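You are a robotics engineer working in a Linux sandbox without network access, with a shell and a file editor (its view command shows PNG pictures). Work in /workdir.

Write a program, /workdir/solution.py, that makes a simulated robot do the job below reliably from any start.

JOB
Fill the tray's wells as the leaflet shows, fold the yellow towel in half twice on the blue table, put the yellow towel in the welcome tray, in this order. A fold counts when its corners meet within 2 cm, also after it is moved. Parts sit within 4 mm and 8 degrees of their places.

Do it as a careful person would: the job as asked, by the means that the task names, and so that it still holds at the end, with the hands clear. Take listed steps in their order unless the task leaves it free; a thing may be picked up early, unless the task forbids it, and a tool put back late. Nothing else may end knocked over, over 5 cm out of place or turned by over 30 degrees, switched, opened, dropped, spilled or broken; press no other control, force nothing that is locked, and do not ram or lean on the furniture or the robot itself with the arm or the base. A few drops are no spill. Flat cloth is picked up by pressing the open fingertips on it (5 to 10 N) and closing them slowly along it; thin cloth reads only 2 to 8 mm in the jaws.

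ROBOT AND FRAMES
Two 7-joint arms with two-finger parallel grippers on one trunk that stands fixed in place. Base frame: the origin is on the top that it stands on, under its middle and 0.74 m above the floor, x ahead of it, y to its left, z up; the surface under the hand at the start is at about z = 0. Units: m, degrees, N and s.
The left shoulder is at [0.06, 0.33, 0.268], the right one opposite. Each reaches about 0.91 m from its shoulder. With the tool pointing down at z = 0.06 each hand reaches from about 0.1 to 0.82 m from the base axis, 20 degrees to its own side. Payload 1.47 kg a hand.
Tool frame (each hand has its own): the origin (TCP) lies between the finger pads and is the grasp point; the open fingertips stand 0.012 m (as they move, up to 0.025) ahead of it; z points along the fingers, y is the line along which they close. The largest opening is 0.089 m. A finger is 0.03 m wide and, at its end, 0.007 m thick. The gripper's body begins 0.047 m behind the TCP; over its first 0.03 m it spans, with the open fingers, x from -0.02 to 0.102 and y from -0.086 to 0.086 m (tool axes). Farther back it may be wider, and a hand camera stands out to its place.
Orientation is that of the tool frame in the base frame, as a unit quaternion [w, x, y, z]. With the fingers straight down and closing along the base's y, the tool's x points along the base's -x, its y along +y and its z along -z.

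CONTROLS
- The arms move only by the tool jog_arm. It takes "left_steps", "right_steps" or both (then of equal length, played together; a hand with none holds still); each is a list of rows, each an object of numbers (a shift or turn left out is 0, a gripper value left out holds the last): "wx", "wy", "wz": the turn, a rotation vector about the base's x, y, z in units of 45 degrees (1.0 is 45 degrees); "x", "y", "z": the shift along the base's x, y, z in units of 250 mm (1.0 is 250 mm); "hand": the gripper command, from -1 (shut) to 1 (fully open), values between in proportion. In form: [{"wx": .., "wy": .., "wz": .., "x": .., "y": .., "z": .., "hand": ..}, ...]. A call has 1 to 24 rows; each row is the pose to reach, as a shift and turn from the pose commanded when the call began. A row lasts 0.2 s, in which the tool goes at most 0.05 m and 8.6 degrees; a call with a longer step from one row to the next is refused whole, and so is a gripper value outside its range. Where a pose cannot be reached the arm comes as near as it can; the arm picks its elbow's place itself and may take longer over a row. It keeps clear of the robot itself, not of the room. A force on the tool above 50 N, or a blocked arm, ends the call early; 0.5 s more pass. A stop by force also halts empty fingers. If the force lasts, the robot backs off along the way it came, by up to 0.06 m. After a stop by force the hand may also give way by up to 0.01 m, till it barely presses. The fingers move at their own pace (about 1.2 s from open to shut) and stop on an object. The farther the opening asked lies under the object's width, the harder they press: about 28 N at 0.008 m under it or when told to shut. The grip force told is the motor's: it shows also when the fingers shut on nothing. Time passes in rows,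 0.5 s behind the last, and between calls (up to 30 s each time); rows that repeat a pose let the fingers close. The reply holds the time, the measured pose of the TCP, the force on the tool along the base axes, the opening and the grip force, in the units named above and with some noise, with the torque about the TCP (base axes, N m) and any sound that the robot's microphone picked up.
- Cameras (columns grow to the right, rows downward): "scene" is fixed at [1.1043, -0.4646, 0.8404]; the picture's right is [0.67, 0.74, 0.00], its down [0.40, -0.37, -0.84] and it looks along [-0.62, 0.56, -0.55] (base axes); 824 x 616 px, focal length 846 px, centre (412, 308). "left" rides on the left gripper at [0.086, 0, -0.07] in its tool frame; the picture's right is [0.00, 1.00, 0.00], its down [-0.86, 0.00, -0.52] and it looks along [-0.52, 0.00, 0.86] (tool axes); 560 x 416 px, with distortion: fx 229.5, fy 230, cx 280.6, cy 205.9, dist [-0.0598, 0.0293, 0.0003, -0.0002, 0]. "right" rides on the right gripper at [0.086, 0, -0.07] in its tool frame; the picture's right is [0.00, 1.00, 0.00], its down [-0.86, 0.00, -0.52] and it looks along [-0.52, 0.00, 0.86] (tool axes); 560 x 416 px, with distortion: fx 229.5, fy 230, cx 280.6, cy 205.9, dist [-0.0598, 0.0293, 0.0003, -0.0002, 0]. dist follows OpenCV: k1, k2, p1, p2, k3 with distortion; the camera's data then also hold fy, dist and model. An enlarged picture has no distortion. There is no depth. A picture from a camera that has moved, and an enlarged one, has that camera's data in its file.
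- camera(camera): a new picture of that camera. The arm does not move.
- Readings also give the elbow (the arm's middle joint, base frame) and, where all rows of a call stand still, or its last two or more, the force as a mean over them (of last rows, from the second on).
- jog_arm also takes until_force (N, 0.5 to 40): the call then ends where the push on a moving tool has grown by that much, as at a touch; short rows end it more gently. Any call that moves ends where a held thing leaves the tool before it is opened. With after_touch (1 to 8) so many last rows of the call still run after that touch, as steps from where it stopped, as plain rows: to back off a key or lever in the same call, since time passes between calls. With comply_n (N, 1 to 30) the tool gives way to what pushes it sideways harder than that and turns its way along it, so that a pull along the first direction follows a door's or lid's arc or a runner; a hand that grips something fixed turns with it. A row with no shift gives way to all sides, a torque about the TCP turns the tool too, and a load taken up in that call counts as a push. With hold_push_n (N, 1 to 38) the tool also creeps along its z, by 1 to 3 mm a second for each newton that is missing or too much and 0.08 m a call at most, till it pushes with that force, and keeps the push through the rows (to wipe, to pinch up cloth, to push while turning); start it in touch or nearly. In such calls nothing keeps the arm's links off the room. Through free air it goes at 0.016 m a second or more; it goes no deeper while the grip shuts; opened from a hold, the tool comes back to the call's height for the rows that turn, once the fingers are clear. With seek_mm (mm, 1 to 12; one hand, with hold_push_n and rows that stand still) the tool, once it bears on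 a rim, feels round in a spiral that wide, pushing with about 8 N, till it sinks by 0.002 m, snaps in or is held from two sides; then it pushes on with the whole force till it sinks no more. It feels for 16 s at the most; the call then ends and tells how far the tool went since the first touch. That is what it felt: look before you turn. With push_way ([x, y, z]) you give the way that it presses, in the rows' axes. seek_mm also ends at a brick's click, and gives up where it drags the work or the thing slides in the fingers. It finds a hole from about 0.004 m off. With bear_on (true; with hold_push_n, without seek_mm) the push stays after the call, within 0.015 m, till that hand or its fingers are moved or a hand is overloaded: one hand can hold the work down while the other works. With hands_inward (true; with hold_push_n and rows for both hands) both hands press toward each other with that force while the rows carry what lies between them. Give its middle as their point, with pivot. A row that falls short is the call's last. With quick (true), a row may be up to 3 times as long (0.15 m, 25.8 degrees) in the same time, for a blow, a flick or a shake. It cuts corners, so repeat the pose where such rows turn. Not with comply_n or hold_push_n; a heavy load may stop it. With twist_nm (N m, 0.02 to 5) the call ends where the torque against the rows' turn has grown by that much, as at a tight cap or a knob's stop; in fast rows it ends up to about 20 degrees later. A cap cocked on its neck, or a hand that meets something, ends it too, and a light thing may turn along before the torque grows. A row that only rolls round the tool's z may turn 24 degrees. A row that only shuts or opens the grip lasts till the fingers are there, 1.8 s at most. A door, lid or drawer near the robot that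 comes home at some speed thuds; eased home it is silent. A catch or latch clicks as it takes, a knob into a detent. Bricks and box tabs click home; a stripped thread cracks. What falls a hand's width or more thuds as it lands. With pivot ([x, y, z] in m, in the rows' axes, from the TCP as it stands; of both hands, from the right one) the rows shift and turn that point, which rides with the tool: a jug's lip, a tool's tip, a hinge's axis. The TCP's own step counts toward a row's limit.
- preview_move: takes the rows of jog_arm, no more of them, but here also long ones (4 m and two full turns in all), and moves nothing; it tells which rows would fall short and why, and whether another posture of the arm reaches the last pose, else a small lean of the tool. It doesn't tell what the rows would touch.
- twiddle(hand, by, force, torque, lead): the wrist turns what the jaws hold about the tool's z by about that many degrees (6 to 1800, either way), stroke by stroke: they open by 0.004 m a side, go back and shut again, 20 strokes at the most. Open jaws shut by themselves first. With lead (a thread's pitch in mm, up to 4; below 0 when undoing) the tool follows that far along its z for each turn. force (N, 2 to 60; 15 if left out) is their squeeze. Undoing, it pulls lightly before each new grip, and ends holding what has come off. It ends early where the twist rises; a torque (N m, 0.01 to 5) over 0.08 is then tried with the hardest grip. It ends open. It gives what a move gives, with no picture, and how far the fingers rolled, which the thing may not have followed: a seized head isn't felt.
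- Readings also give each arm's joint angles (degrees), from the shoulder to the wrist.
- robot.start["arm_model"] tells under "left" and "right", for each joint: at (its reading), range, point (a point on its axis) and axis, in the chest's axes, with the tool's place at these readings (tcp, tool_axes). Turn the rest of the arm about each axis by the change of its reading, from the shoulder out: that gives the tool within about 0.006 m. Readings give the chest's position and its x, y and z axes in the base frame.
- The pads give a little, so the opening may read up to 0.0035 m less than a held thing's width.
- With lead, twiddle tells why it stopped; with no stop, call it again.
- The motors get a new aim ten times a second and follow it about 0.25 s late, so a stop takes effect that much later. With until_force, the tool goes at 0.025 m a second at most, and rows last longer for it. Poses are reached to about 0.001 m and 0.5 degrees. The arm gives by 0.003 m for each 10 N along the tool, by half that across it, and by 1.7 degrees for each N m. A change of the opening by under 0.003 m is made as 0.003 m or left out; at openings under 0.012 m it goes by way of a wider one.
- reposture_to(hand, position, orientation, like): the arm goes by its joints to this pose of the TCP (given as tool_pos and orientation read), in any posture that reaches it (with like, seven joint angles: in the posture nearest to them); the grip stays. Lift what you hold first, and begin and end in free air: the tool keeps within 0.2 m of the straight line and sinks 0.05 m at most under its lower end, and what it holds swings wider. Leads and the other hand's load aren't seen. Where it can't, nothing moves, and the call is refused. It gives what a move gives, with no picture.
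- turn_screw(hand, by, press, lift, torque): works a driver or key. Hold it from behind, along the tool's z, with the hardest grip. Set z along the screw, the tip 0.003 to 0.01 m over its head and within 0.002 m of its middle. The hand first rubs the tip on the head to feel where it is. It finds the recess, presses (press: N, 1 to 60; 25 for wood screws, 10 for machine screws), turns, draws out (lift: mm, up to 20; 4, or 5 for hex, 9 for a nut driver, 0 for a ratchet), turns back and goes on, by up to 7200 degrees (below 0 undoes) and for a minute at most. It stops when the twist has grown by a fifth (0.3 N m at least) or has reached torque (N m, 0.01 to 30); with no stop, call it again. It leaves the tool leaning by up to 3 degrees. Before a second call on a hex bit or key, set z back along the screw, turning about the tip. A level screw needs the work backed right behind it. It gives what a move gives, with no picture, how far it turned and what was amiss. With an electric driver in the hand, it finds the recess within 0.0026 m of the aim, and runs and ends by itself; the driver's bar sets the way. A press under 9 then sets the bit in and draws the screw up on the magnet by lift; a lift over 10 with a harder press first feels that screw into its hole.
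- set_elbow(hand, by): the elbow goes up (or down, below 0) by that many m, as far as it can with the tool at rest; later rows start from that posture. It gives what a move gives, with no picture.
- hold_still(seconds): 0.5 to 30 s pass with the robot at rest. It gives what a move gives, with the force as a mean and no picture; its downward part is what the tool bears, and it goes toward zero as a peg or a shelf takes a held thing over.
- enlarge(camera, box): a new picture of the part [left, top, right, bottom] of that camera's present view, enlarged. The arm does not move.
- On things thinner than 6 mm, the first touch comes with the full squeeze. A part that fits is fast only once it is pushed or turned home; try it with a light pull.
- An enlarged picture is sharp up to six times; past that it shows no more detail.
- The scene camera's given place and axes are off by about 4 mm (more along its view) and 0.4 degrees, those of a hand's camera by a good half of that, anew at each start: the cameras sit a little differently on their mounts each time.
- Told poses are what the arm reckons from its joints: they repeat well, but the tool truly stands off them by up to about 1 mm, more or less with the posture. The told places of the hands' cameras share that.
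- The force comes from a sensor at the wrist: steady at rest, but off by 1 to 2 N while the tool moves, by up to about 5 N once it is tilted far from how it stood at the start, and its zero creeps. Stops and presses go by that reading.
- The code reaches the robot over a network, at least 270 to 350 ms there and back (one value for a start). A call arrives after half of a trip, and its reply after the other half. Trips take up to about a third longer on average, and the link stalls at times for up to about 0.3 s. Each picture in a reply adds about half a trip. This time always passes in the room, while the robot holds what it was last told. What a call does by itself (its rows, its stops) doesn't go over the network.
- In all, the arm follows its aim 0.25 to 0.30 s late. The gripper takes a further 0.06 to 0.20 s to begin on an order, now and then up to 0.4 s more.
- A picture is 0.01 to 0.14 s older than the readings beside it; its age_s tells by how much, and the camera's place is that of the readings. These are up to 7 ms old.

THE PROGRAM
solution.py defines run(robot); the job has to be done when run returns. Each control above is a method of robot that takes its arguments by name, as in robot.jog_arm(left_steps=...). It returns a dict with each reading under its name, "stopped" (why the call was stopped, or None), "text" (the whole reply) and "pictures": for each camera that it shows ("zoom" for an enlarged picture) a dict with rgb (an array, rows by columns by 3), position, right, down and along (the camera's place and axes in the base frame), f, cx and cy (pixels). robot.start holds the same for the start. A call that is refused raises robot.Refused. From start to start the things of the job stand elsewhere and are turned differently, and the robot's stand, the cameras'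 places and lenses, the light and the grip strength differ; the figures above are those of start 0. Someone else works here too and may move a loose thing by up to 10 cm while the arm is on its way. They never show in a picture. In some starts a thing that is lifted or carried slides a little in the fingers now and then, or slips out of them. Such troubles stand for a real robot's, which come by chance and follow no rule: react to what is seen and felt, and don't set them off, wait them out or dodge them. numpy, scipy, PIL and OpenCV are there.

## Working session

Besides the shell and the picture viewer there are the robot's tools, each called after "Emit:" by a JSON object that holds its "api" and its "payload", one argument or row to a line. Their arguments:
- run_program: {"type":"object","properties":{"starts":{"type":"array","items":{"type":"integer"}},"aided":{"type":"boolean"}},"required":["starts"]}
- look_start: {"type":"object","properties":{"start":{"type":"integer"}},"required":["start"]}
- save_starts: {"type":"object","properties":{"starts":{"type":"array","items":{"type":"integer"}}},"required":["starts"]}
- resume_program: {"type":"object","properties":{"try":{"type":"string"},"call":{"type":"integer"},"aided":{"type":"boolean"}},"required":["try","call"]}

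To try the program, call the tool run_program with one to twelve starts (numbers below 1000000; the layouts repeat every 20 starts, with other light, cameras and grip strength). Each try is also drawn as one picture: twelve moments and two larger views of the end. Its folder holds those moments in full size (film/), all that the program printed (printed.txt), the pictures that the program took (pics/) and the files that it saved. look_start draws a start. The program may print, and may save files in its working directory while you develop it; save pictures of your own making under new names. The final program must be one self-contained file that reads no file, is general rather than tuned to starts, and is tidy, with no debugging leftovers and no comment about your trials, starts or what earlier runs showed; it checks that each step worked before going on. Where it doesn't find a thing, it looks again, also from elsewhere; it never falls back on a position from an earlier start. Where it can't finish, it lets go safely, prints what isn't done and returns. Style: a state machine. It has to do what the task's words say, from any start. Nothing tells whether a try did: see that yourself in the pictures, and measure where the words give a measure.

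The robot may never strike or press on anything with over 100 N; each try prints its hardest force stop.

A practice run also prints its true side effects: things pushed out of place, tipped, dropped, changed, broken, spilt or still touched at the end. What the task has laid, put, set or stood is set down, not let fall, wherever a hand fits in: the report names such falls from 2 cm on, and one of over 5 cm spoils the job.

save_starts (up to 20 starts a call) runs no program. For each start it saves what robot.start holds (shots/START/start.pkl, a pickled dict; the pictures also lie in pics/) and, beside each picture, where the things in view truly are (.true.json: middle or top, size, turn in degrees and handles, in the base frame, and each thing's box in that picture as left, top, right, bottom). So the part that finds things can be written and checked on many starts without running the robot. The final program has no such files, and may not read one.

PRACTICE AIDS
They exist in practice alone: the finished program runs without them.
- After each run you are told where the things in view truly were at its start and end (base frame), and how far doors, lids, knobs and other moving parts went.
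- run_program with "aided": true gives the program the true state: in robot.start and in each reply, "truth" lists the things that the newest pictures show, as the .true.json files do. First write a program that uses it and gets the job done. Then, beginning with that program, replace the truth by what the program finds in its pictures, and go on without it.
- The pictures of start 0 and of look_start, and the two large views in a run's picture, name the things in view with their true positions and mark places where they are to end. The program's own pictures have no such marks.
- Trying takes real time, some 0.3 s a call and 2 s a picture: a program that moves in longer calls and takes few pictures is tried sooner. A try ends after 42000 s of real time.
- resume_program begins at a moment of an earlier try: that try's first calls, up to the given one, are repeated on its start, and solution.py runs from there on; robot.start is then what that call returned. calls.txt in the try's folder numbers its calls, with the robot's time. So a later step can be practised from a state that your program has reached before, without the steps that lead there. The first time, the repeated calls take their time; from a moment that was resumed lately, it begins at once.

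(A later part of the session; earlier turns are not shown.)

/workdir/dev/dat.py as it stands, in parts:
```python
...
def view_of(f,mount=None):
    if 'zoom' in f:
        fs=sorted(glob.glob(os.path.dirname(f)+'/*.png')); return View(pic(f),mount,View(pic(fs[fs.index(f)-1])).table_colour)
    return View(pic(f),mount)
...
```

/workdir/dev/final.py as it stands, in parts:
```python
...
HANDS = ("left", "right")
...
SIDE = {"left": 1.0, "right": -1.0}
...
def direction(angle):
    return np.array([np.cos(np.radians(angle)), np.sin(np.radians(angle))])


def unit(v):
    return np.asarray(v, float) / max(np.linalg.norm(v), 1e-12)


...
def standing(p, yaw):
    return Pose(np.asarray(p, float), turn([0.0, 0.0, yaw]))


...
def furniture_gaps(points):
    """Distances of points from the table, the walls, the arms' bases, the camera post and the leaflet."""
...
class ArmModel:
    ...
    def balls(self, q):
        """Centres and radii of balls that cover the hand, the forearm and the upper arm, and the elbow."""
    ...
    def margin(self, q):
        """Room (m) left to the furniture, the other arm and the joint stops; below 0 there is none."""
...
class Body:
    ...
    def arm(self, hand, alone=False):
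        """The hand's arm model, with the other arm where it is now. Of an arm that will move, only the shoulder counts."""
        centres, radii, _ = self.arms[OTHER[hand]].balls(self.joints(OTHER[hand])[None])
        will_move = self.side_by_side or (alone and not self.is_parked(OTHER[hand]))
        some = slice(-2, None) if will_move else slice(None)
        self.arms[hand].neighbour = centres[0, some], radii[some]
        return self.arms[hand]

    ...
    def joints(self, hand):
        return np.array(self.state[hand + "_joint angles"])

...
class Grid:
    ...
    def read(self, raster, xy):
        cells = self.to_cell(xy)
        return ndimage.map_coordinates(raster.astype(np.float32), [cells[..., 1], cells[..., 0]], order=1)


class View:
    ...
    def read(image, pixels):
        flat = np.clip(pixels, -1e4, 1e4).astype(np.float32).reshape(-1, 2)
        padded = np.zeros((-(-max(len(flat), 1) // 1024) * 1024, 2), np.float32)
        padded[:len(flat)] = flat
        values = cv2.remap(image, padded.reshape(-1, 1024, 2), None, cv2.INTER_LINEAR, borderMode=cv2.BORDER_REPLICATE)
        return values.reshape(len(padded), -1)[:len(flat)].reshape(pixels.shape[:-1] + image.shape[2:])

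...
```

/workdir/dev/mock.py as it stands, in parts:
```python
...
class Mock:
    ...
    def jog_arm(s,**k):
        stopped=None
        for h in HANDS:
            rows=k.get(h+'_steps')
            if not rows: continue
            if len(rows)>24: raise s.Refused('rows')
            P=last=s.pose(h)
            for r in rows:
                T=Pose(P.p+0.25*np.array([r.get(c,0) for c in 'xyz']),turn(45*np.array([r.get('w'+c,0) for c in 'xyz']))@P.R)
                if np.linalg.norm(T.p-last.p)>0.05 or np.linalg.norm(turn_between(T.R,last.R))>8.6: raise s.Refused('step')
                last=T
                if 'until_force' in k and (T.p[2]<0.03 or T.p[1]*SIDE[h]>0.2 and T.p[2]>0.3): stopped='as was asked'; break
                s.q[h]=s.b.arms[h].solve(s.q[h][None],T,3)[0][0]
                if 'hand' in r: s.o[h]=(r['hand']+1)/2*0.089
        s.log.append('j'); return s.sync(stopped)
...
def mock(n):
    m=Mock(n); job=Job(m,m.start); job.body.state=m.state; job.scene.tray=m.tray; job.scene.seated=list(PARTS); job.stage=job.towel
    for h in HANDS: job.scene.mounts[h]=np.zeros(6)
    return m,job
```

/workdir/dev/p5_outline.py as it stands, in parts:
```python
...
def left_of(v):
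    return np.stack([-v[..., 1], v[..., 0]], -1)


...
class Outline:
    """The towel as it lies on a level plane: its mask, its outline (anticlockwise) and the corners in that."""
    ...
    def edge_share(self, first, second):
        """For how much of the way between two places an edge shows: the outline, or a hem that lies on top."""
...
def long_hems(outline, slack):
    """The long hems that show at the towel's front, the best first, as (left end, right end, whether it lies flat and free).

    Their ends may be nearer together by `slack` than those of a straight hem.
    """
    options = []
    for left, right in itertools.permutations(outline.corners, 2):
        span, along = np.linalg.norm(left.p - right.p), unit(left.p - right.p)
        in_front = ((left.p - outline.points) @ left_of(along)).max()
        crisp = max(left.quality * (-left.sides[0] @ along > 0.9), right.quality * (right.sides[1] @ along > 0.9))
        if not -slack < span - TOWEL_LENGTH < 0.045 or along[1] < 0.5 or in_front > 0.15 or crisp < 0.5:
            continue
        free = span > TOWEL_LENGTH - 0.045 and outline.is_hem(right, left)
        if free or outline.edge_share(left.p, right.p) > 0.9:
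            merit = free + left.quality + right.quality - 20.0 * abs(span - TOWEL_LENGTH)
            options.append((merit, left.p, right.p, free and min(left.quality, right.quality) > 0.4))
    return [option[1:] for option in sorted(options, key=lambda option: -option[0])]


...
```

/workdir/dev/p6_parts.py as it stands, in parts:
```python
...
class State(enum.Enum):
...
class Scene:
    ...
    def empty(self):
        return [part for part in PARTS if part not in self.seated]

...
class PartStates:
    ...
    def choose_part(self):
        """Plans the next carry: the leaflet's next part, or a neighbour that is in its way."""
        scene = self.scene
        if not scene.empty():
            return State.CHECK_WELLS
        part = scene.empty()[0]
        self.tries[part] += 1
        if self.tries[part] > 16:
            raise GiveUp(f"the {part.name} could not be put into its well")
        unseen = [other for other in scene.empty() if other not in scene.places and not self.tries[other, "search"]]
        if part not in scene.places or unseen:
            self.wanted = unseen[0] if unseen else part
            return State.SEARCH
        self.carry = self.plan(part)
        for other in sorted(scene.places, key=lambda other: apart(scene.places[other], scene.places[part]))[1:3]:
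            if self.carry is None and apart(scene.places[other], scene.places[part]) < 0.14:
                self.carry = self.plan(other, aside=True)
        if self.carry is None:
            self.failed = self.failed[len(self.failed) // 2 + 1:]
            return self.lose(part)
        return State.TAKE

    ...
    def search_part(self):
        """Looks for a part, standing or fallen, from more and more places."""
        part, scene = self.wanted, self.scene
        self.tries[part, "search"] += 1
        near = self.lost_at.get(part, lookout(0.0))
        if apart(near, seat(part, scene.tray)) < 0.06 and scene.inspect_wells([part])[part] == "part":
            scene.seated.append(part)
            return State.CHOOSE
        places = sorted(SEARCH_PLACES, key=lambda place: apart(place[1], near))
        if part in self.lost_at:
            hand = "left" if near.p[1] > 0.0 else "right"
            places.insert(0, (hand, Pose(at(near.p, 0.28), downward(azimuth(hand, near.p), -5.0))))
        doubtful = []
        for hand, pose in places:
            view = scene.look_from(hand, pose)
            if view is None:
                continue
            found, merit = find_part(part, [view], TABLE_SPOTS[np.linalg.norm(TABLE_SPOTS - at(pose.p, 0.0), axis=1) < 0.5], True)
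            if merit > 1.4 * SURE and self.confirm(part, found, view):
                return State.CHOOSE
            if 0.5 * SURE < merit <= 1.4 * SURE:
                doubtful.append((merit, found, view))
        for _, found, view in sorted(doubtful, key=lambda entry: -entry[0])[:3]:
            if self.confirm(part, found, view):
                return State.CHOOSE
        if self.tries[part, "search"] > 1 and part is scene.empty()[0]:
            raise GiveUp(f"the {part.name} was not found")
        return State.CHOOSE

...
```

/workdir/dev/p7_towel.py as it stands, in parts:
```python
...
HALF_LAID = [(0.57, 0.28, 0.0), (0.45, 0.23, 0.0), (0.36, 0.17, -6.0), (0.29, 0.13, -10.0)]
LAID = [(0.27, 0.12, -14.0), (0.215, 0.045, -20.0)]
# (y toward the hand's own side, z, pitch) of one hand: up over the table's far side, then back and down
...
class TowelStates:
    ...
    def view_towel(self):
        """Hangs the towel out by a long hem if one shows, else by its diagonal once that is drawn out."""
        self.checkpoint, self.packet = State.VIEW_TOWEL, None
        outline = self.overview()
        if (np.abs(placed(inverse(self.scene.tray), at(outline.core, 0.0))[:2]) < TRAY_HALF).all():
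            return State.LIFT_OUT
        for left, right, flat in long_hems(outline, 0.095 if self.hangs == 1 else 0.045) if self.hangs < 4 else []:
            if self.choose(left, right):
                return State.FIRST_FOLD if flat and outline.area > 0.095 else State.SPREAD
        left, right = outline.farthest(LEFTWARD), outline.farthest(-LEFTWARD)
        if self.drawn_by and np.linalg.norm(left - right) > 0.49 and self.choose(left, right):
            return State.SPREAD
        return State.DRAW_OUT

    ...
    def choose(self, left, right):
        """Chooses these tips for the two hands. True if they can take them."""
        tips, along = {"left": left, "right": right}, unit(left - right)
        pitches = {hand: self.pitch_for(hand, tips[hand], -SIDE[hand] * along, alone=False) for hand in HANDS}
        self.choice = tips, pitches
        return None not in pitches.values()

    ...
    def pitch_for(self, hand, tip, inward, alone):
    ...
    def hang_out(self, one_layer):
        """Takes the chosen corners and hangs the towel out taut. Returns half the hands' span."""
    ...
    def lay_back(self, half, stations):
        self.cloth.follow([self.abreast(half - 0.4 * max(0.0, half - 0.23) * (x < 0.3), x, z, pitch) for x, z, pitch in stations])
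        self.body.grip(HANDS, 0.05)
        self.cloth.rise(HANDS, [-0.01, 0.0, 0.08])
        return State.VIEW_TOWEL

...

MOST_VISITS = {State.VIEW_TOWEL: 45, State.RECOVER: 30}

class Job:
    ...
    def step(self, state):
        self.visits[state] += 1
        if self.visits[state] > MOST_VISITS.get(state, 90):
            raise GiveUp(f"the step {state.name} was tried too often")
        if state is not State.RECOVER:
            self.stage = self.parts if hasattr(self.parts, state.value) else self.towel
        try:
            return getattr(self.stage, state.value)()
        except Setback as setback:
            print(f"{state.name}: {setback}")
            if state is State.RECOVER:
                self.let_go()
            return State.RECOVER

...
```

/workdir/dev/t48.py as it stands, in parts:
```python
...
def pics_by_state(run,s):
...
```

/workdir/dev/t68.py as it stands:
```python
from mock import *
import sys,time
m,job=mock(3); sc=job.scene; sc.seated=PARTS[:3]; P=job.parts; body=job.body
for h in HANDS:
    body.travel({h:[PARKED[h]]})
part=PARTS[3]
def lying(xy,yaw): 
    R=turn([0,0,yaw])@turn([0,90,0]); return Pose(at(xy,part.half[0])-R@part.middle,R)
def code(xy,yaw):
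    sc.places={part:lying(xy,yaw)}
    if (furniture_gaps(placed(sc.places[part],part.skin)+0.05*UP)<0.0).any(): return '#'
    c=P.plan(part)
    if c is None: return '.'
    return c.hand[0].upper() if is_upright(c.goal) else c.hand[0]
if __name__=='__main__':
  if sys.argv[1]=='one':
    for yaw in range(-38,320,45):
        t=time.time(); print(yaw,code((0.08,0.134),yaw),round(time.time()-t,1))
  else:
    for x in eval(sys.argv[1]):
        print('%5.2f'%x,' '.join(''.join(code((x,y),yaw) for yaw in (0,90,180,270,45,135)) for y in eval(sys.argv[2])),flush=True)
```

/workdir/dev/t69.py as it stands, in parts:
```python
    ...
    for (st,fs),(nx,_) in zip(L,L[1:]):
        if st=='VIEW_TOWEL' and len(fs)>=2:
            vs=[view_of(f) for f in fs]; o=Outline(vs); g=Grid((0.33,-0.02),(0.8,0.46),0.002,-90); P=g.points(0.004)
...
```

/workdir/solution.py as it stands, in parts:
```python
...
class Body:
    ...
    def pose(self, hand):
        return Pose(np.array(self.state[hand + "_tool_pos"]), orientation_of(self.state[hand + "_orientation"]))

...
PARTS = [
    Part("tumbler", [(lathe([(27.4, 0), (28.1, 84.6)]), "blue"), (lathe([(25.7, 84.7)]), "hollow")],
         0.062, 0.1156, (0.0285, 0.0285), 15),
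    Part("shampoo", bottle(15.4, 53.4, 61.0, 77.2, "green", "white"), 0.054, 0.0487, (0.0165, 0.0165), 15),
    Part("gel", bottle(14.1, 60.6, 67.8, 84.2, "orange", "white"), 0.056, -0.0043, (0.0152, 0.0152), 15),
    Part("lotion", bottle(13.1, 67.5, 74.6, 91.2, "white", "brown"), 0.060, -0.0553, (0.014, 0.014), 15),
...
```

View /workdir/view/a.jpg

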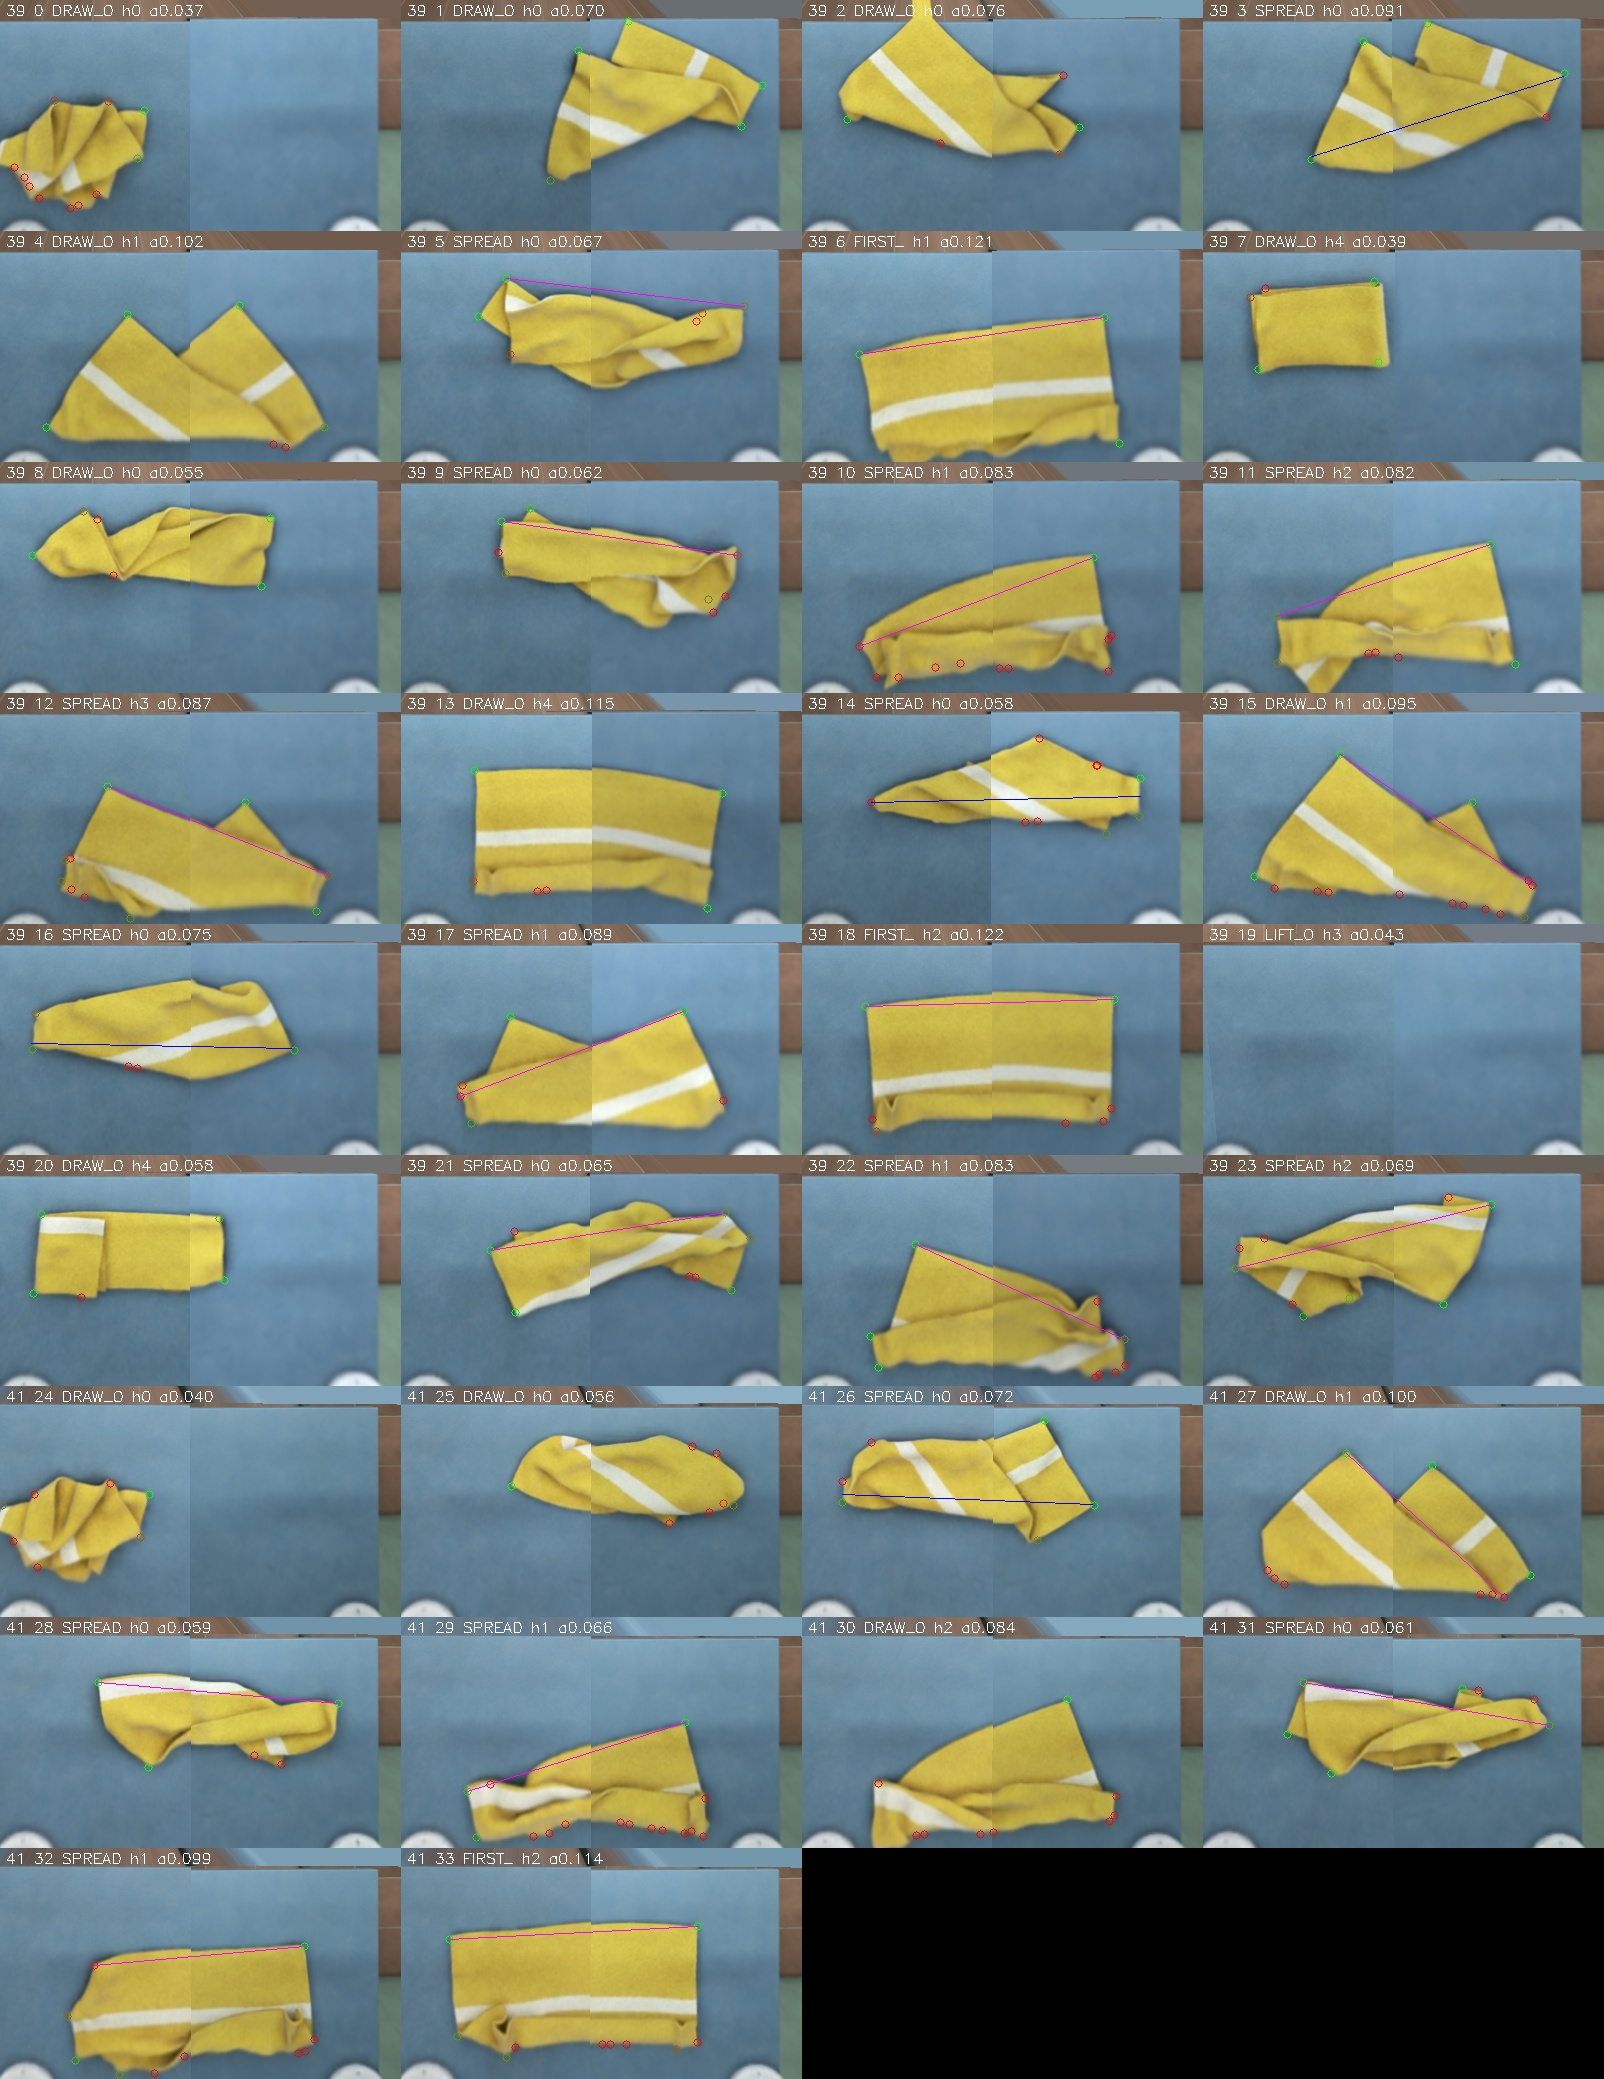

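```bash
cd /workdir/dev; cat > t70.py <<'EOF'
from t48 import *
from mock import mock
def show(s,k):
    fs=[fs for st,fs in pics_by_state('056',s) if st=='VIEW_TOWEL'][k]; o=Outline([view_of(f) for f in fs]); print(s,k)
    for left, right in itertools.permutations(o.corners, 2):
        span, along = np.linalg.norm(left.p - right.p), unit(left.p - right.p)
        in_front = ((left.p - o.points) @ left_of(along)).max()
        crisp = max(left.quality * (-left.sides[0] @ along > 0.9), right.quality * (right.sides[1] @ along > 0.9))
        if span>0.38 and along[1]>0.4 and crisp>0.3: print(' ',left.p.round(3),right.p.round(3),'span %.3f front %.3f crisp %.2f edge %.2f'%(span,in_front,crisp,o.edge_share(left.p,right.p)))
    return o
for s,k in ((39,4),(39,15),(41,3),(41,6),(40,6),(40,13),(40,15),(40,17),(40,20)): o=show(s,k)
m,job=mock(3); T=job.towel; T.outline=Outline([]); T.outline.mask[:]=False
T.outline.pinch_spot=lambda tip,along,opening: tip+0.033*along
for ang in (90,120,60):
  print(ang)
  for x in (0.14,0.16,0.18,0.2,0.22,0.24):
    print(x,' '.join(''.join('x' if T.pitch_for(h,np.array([x,SIDE[h]*y]),-SIDE[h]*direction(90+SIDE[h]*(ang-90)),False) is not None else '.' for y in np.arange(0.14,0.35,0.02)) for h in HANDS))
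EOF
python3 t70.py
```

```text
39 4
  [0.395 0.126] [ 0.134 -0.166] span 0.391 front 0.161 crisp 1.00 edge 0.97
  [0.395 0.126] [ 0.128 -0.191] span 0.414 front 0.156 crisp 1.00 edge 1.00
  [0.395 0.126] [ 0.167 -0.269] span 0.456 front 0.125 crisp 1.00 edge 0.89
  [0.168 0.289] [ 0.413 -0.097] span 0.457 front 0.103 crisp 1.00 edge 0.67
39 15
  [0.438 0.107] [ 0.176 -0.278] span 0.466 front 0.065 crisp 1.00 edge 1.00
  [0.438 0.107] [ 0.186 -0.27 ] span 0.454 front 0.063 crisp 1.00 edge 1.00
  [0.438 0.107] [ 0.136 -0.14 ] span 0.391 front 0.142 crisp 1.00 edge 0.65
  [0.438 0.107] [ 0.128 -0.184] span 0.425 front 0.124 crisp 1.00 edge 0.69
  [0.438 0.107] [ 0.118 -0.213] span 0.453 front 0.116 crisp 1.00 edge 0.70
  [0.438 0.107] [ 0.112 -0.261] span 0.492 front 0.100 crisp 1.00 edge 0.82
  [0.193 0.279] [ 0.342 -0.158] span 0.461 front 0.174 crisp 0.93 edge 0.57
  [0.17  0.237] [ 0.342 -0.158] span 0.431 front 0.192 crisp 0.93 edge 0.62
41 3
  [0.425 0.094] [ 0.182 -0.275] span 0.442 front 0.075 crisp 0.87 edge 0.89
  [0.425 0.094] [ 0.145 -0.174] span 0.388 front 0.120 crisp 0.87 edge 0.98
  [0.425 0.094] [ 0.144 -0.199] span 0.406 front 0.109 crisp 0.87 edge 1.00
  [0.425 0.094] [ 0.139 -0.222] span 0.426 front 0.103 crisp 0.87 edge 1.00
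  [0.192 0.251] [ 0.402 -0.078] span 0.390 front 0.112 crisp 1.00 edge 0.46
  [0.176 0.238] [ 0.402 -0.078] span 0.388 front 0.119 crisp 1.00 edge 0.52
41 6
  [0.228 0.228] [ 0.396 -0.151] span 0.414 front 0.012 crisp 1.00 edge 1.00
  [0.083 0.234] [ 0.396 -0.151] span 0.496 front 0.109 crisp 1.00 edge 0.68
40 6
  [0.224 0.263] [ 0.192 -0.275] span 0.539 front 0.153 crisp 0.62 edge 0.61
  [0.224 0.263] [ 0.358 -0.106] span 0.393 front 0.097 crisp 1.00 edge 0.62
  [0.186 0.268] [ 0.192 -0.275] span 0.543 front 0.182 crisp 0.62 edge 0.56
  [0.186 0.268] [ 0.358 -0.106] span 0.412 front 0.117 crisp 1.00 edge 0.61
40 13
  [0.246 0.231] [ 0.207 -0.237] span 0.469 front 0.098 crisp 0.58 edge 1.00
  [0.246 0.231] [ 0.145 -0.22 ] span 0.462 front 0.135 crisp 0.58 edge 0.96
40 15
  [0.23  0.261] [ 0.248 -0.223] span 0.484 front 0.128 crisp 0.60 edge 1.00
  [0.23  0.261] [ 0.375 -0.146] span 0.432 front -0.001 crisp 1.00 edge 1.00
  [0.23  0.261] [ 0.161 -0.236] span 0.502 front 0.197 crisp 0.60 edge 0.90
  [0.15  0.272] [ 0.375 -0.146] span 0.474 front 0.061 crisp 1.00 edge 0.91
  [0.118 0.232] [ 0.375 -0.146] span 0.457 front 0.105 crisp 1.00 edge 0.96
  [0.09  0.192] [ 0.375 -0.146] span 0.442 front 0.148 crisp 1.00 edge 0.86
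  [0.103 0.137] [ 0.375 -0.146] span 0.393 front 0.174 crisp 1.00 edge 0.71
40 17
  [0.315 0.151] [ 0.195 -0.27 ] span 0.437 front 0.155 crisp 0.62 edge 0.72
  [0.315 0.151] [ 0.148 -0.248] span 0.432 front 0.186 crisp 0.62 edge 0.68
  [0.145 0.28 ] [ 0.394 -0.153] span 0.499 front 0.083 crisp 1.00 edge 1.00
  [0.155 0.195] [ 0.394 -0.153] span 0.422 front 0.107 crisp 1.00 edge 0.85
  [0.158 0.174] [ 0.394 -0.153] span 0.403 front 0.114 crisp 1.00 edge 0.83
40 20
  [0.232 0.248] [ 0.219 -0.259] span 0.507 front 0.166 crisp 0.98 edge 1.00
  [0.232 0.248] [ 0.391 -0.151] span 0.429 front -0.001 crisp 1.00 edge 1.00
  [0.232 0.248] [ 0.162 -0.259] span 0.512 front 0.209 crisp 0.98 edge 0.99
  [0.18  0.265] [ 0.391 -0.151] span 0.466 front 0.038 crisp 1.00 edge 0.99
  [0.15  0.227] [ 0.391 -0.151] span 0.448 front 0.079 crisp 1.00 edge 0.86
  [0.038 0.155] [ 0.391 -0.151] span 0.467 front 0.195 crisp 1.00 edge 0.58
  [0.041 0.132] [ 0.391 -0.151] span 0.450 front 0.209 crisp 1.00 edge 0.56
90
0.14 xxx........ xxxxx......
0.16 xxxxx...... xxxxxx.....
0.18 xxxxxxx.... xxxxxxx....
0.2 xxxxxxxx... xxxxxxxx...
0.22 xxxxxxxx... xxxxxxxx...
0.24 xxxxxxxxx.. xxxxxxxxx..
120
0.14 xxx........ xxxx.......
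0.16 xxxx....... xxxxxx.....
0.18 xxxxx...... xxxxxxx....
0.2 xxxxxx..... xxxxxxxx...
0.22 xxxxxxx.... xxxxxxxx...
0.24 xxxxxxxxx.. xxxxxxxxx..
60
0.14 xxxxx...... xxxxx......
0.16 xxxxx...... xxxxx......
0.18 xxxxxx..... xxxxxx.....
0.2 xxxxxxxx... xxxxxxxx...
0.22 xxxxxxxxx.. xxxxxxxxx..
0.24 xxxxxxxxxx. xxxxxxxxxx.
```

```bash
cd /workdir/dev; python3 - <<'EOF'
s=open('p7_towel.py').read()
s=s.replace("LAID = [(0.27, 0.12, -14.0), (0.215, 0.045, -20.0)]","LAID = [(0.305, 0.12, -14.0), (0.255, 0.045, -20.0)]")
s=s.replace('''        for left, right, flat in long_hems(outline, 0.095 if self.hangs == 1 else 0.045) if self.hangs < 4 else []:
            if self.choose(left, right):
                return State.FIRST_FOLD if flat and outline.area > 0.095 else State.SPREAD
''','''        for left, right, flat in long_hems(outline, 0.095 if self.hangs == 1 else 0.045):
            lies_open = flat and outline.area > 0.095
            if self.hangs < (7 if lies_open else 4) and self.choose(left, right):
                return State.FIRST_FOLD if lies_open else State.SPREAD
''')
s=s.replace("MOST_VISITS = {State.VIEW_TOWEL: 45, State.RECOVER: 30}","MOST_VISITS = {State.VIEW_TOWEL: 60, State.RECOVER: 40}").replace("MOST_VISITS.get(state, 90)","MOST_VISITS.get(state, 150)")
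open('p7_towel.py','w').write(s)
s=open('p5_outline.py').read()
s=s.replace("outline.edge_share(left.p, right.p) > 0.9:","outline.edge_share(left.p, right.p) > 0.87:")
open('p5_outline.py','w').write(s)
s=open('p6_parts.py').read()
s=s.replace("self.tries[part] > 16","self.tries[part] > 40")
s=s.replace('''        part, scene = self.wanted, self.scene
        self.tries[part, "search"] += 1
''','''        part, scene = self.wanted, self.scene
''')
s=s.replace('''        if self.tries[part, "search"] > 1 and part is scene.empty()[0]:''','''        self.tries[part, "missed"] += 1
        if self.tries[part, "missed"] > 2 and part is scene.empty()[0]:''')
s=s.replace('''not self.tries[other, "search"]]''','''not self.tries[other, "missed"]]''')
open('p6_parts.py','w').write(s)
EOF
grep -n '"search"' p6_parts.py; cat > t71.py <<'EOF'
from mock import *
for n in range(0,20,2):
    m,job=mock(n); T=job.towel; c=T.centre; out=[]
    for ang,L in ((90,0.25),(120,0.25),(60,0.25)):
        m.rect=(standing([0.3,c,0],ang),np.array([L,0.13]),0.006); m.log=[]
        nxt=job.step(State.VIEW_TOWEL); T.hangs=0
        if nxt is State.FIRST_FOLD:
            T.hang_out(False); 
            try: T.lay_back(0.288 if ang==90 else 0.245,HALF_LAID[:-1]+LAID); out.append(round(min(job.body.arm(h).margin(job.body.joints(h)[None])[0] for h in HANDS),3))
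            except Setback as e: out.append(str(e))
        else: out.append(nxt.name)
    print(n,round(c,2),out)
EOF
python3 t71.py
```

```text
0 0.0 [np.float64(-0.023), 'DRAW_OUT', 'DRAW_OUT']
2 0.0 [np.float64(-0.02), 'DRAW_OUT', 'DRAW_OUT']
4 0.0 [np.float64(-0.027), 'DRAW_OUT', 'DRAW_OUT']
6 0.0 [np.float64(-0.035), 'DRAW_OUT', 'DRAW_OUT']
8 0.0 [np.float64(-0.034), 'DRAW_OUT', 'DRAW_OUT']
10 -0.05 [np.float64(-0.032), 'DRAW_OUT', 'DRAW_OUT']
12 0.0 [np.float64(-0.028), 'DRAW_OUT', 'DRAW_OUT']
14 0.0 [np.float64(-0.034), 'DRAW_OUT', 'DRAW_OUT']
16 0.0 [np.float64(-0.024), 'DRAW_OUT', 'DRAW_OUT']
18 0.0 [np.float64(-0.029), 'DRAW_OUT', 'DRAW_OUT']
```

```bash
cd /workdir/dev; cat > t71.py <<'EOF'
from mock import *
for n in (0,6,10):
  for LAID in ([(0.27, 0.12, -14.0), (0.215, 0.045, -20.0)],[(0.305, 0.12, -14.0), (0.255, 0.045, -20.0)]):
    m,job=mock(n); T=job.towel; c=T.centre; out=[]
    m.rect=(standing([0.3,c,0],90),np.array([0.25,0.13]),0.006); nxt=job.step(State.VIEW_TOWEL)
    T.hang_out(False); T.lay_back(0.288,HALF_LAID[:-1]+LAID); b=job.body
    for h in HANDS:
        q=b.joints(h)[None]; cen,r,P=b.arm(h).balls(q); print(n,h,b.arm(h).margin(q).round(3),'elbow',P[0,3].round(2),q.round()[0],'furn',(furniture_gaps(cen[0])-r)[:21].min().round(3))
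EOF
python3 t71.py
```

```text
0 left [-0.07] elbow [-0.1   0.33  0.52] [  4. -42.  13. 168.  13.  74.   6.] furn -0.1
0 right [-0.049] elbow [-0.08 -0.41  0.52] [ 26. -42. -10. 168.  -0.  73.  19.] furn -0.1
0 left [-0.023] elbow [-0.05  0.32  0.54] [  1. -31.  13. 161.  11.  70.   6.] furn -0.077
0 right [-0.007] elbow [-0.03 -0.39  0.54] [ 26. -31. -12. 161.  -1.  69.  17.] furn -0.077
6 left [-0.084] elbow [-0.11  0.25  0.5 ] [-16. -48.  34. 166.  26.  80.  -7.] furn -0.094
6 right [-0.06] elbow [-0.09 -0.37  0.52] [ 16. -42.   1. 168.   6.  73.  13.] furn -0.101
6 left [-0.035] elbow [-0.06  0.25  0.53] [-22. -37.  36. 160.  24.  74.  -7.] furn -0.103
6 right [-0.015] elbow [-0.04 -0.36  0.55] [ 15. -31.  -1. 161.   5.  69.  12.] furn -0.076
10 left [-0.08] elbow [-0.11  0.26  0.5 ] [-13. -46.  40. 163.  33.  79.  -0.] furn -0.095
10 right [-0.075] elbow [-0.11 -0.36  0.51] [  8. -44.  -4. 169.  -1.  75.   6.] furn -0.099
10 left [-0.032] elbow [-0.06  0.25  0.53] [-20. -36.  43. 157.  29.  74.  -1.] furn -0.103
10 right [-0.027] elbow [-0.05 -0.35  0.54] [  8. -33.  -5. 163.  -1.  70.   5.] furn -0.077
```

```bash
cd /workdir/dev; sed -i 's/> 9000:/> 10500:/' build.py; python3 build.py spy; python3 -c "import ast;ast.parse(open('/workdir/solution.py').read())"; python3 t45.py "" "[3,10]"; cat > t72.py <<'EOF'
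from t68 import *
# lay-down fallback through the states, on the mock
for yaw in (142,232):
    sc.places={part:lying((0.08,0.134),yaw)}; truth=sc.places[part]; P.failed=[]
    sc.find_again=lambda p,v: sc.places[p]; m.held=0.0259
    import p6_parts; p6_parts.part_in_hand=lambda *a: None
    st=State.CHOOSE; P.tries[PARTS[4],'missed']=1
    for k in range(6):
        nx=job.step(st); print(st.name,nx.name,P.carry.hand,body.pose(P.carry.hand).p.round(3),{p.name:(q.p.round(3),q.R[2].round(2)) for p,q in sc.places.items()}); st=nx
EOF
python3 t72.py
```

```text
lines 2734 unused [] longest 136
dups set()
3 [28 71] 125 SE_F: CHPA: SL: CHPA: ST:R CHST: VIOW: LIUT: VIEW_TOWEL [0.24] []
10 [31 49] -172 SE_F: CHPA: SL:RR CHPA: ST:RR CHST: VIOW: LIUT: VIEW_TOWEL [0.22, 0.21, 0.24, 0.4] []
CHOOSE TAKE right [ 0.33 -0.62  0.32] {'lotion': (array([0.116, 0.106, 0.013]), array([-1.,  0.,  0.]))}
TAKE: the fingers met something over the lotion
TAKE RECOVER right [0.076 0.137 0.061] {'lotion': (array([0.116, 0.106, 0.013]), array([-1.,  0.,  0.]))}
RECOVER CHOOSE right [0.076 0.137 0.141] {}
CHOOSE SEARCH right [0.076 0.137 0.141] {}
SEARCH CHOOSE right [ 0.33 -0.62  0.32] {}
CHOOSE SEARCH right [ 0.33 -0.62  0.32] {}
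CHOOSE TAKE right [ 0.33 -0.62  0.32] {'lotion': (array([0.108, 0.17 , 0.013]), array([-1.,  0.,  0.]))}
TAKE: the fingers met something over the lotion
TAKE RECOVER right [0.077 0.13  0.062] {'lotion': (array([0.108, 0.17 , 0.013]), array([-1.,  0.,  0.]))}
RECOVER CHOOSE right [0.077 0.13  0.142] {}
CHOOSE SEARCH right [0.077 0.13  0.142] {}
SEARCH CHOOSE right [ 0.43 -0.36  0.32] {}
CHOOSE SEARCH right [ 0.43 -0.36  0.32] {}
```

```bash
cd /workdir/dev; sed -i 's/T.p\[2\]<0.03 or/T.p[2]<getattr(s,"floor",0.03) or/' mock.py; sed -i 's/m.held=0.0259/m.held=0.0259; m.floor=0.015/' t72.py; python3 t72.py
```

```text
CHOOSE TAKE right [ 0.33 -0.62  0.32] {'lotion': (array([0.116, 0.106, 0.013]), array([-1.,  0.,  0.]))}
TAKE SET_DOWN right [0.076 0.137 0.143] {}
SET_DOWN CHOOSE right [0.327 0.006 0.141] {'lotion': (array([0.358, 0.046, 0.013]), array([-1.,  0.,  0.]))}
CHOOSE TAKE right [0.327 0.006 0.141] {'lotion': (array([0.358, 0.046, 0.013]), array([-1.,  0.,  0.]))}
TAKE SET_DOWN right [0.327 0.006 0.145] {}
SET_DOWN CHOOSE right [0.341 0.023 0.143] {'lotion': (array([0.33, 0.01, 0.  ]), array([-0.,  0.,  1.]))}
CHOOSE TAKE left [0.43 0.58 0.32] {'lotion': (array([0.108, 0.17 , 0.013]), array([-1.,  0.,  0.]))}
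TAKE SET_DOWN left [0.077 0.13  0.144] {}
SET_DOWN CHOOSE left [0.327 0.013 0.142] {'lotion': (array([ 0.359, -0.025,  0.013]), array([-1.,  0.,  0.]))}
CHOOSE TAKE left [0.327 0.013 0.142] {'lotion': (array([ 0.359, -0.025,  0.013]), array([-1.,  0.,  0.]))}
TAKE SET_DOWN left [0.327 0.013 0.146] {}
SET_DOWN CHOOSE left [0.312 0.007 0.139] {'lotion': (array([0.33, 0.01, 0.  ]), array([0., 0., 1.]))}
```

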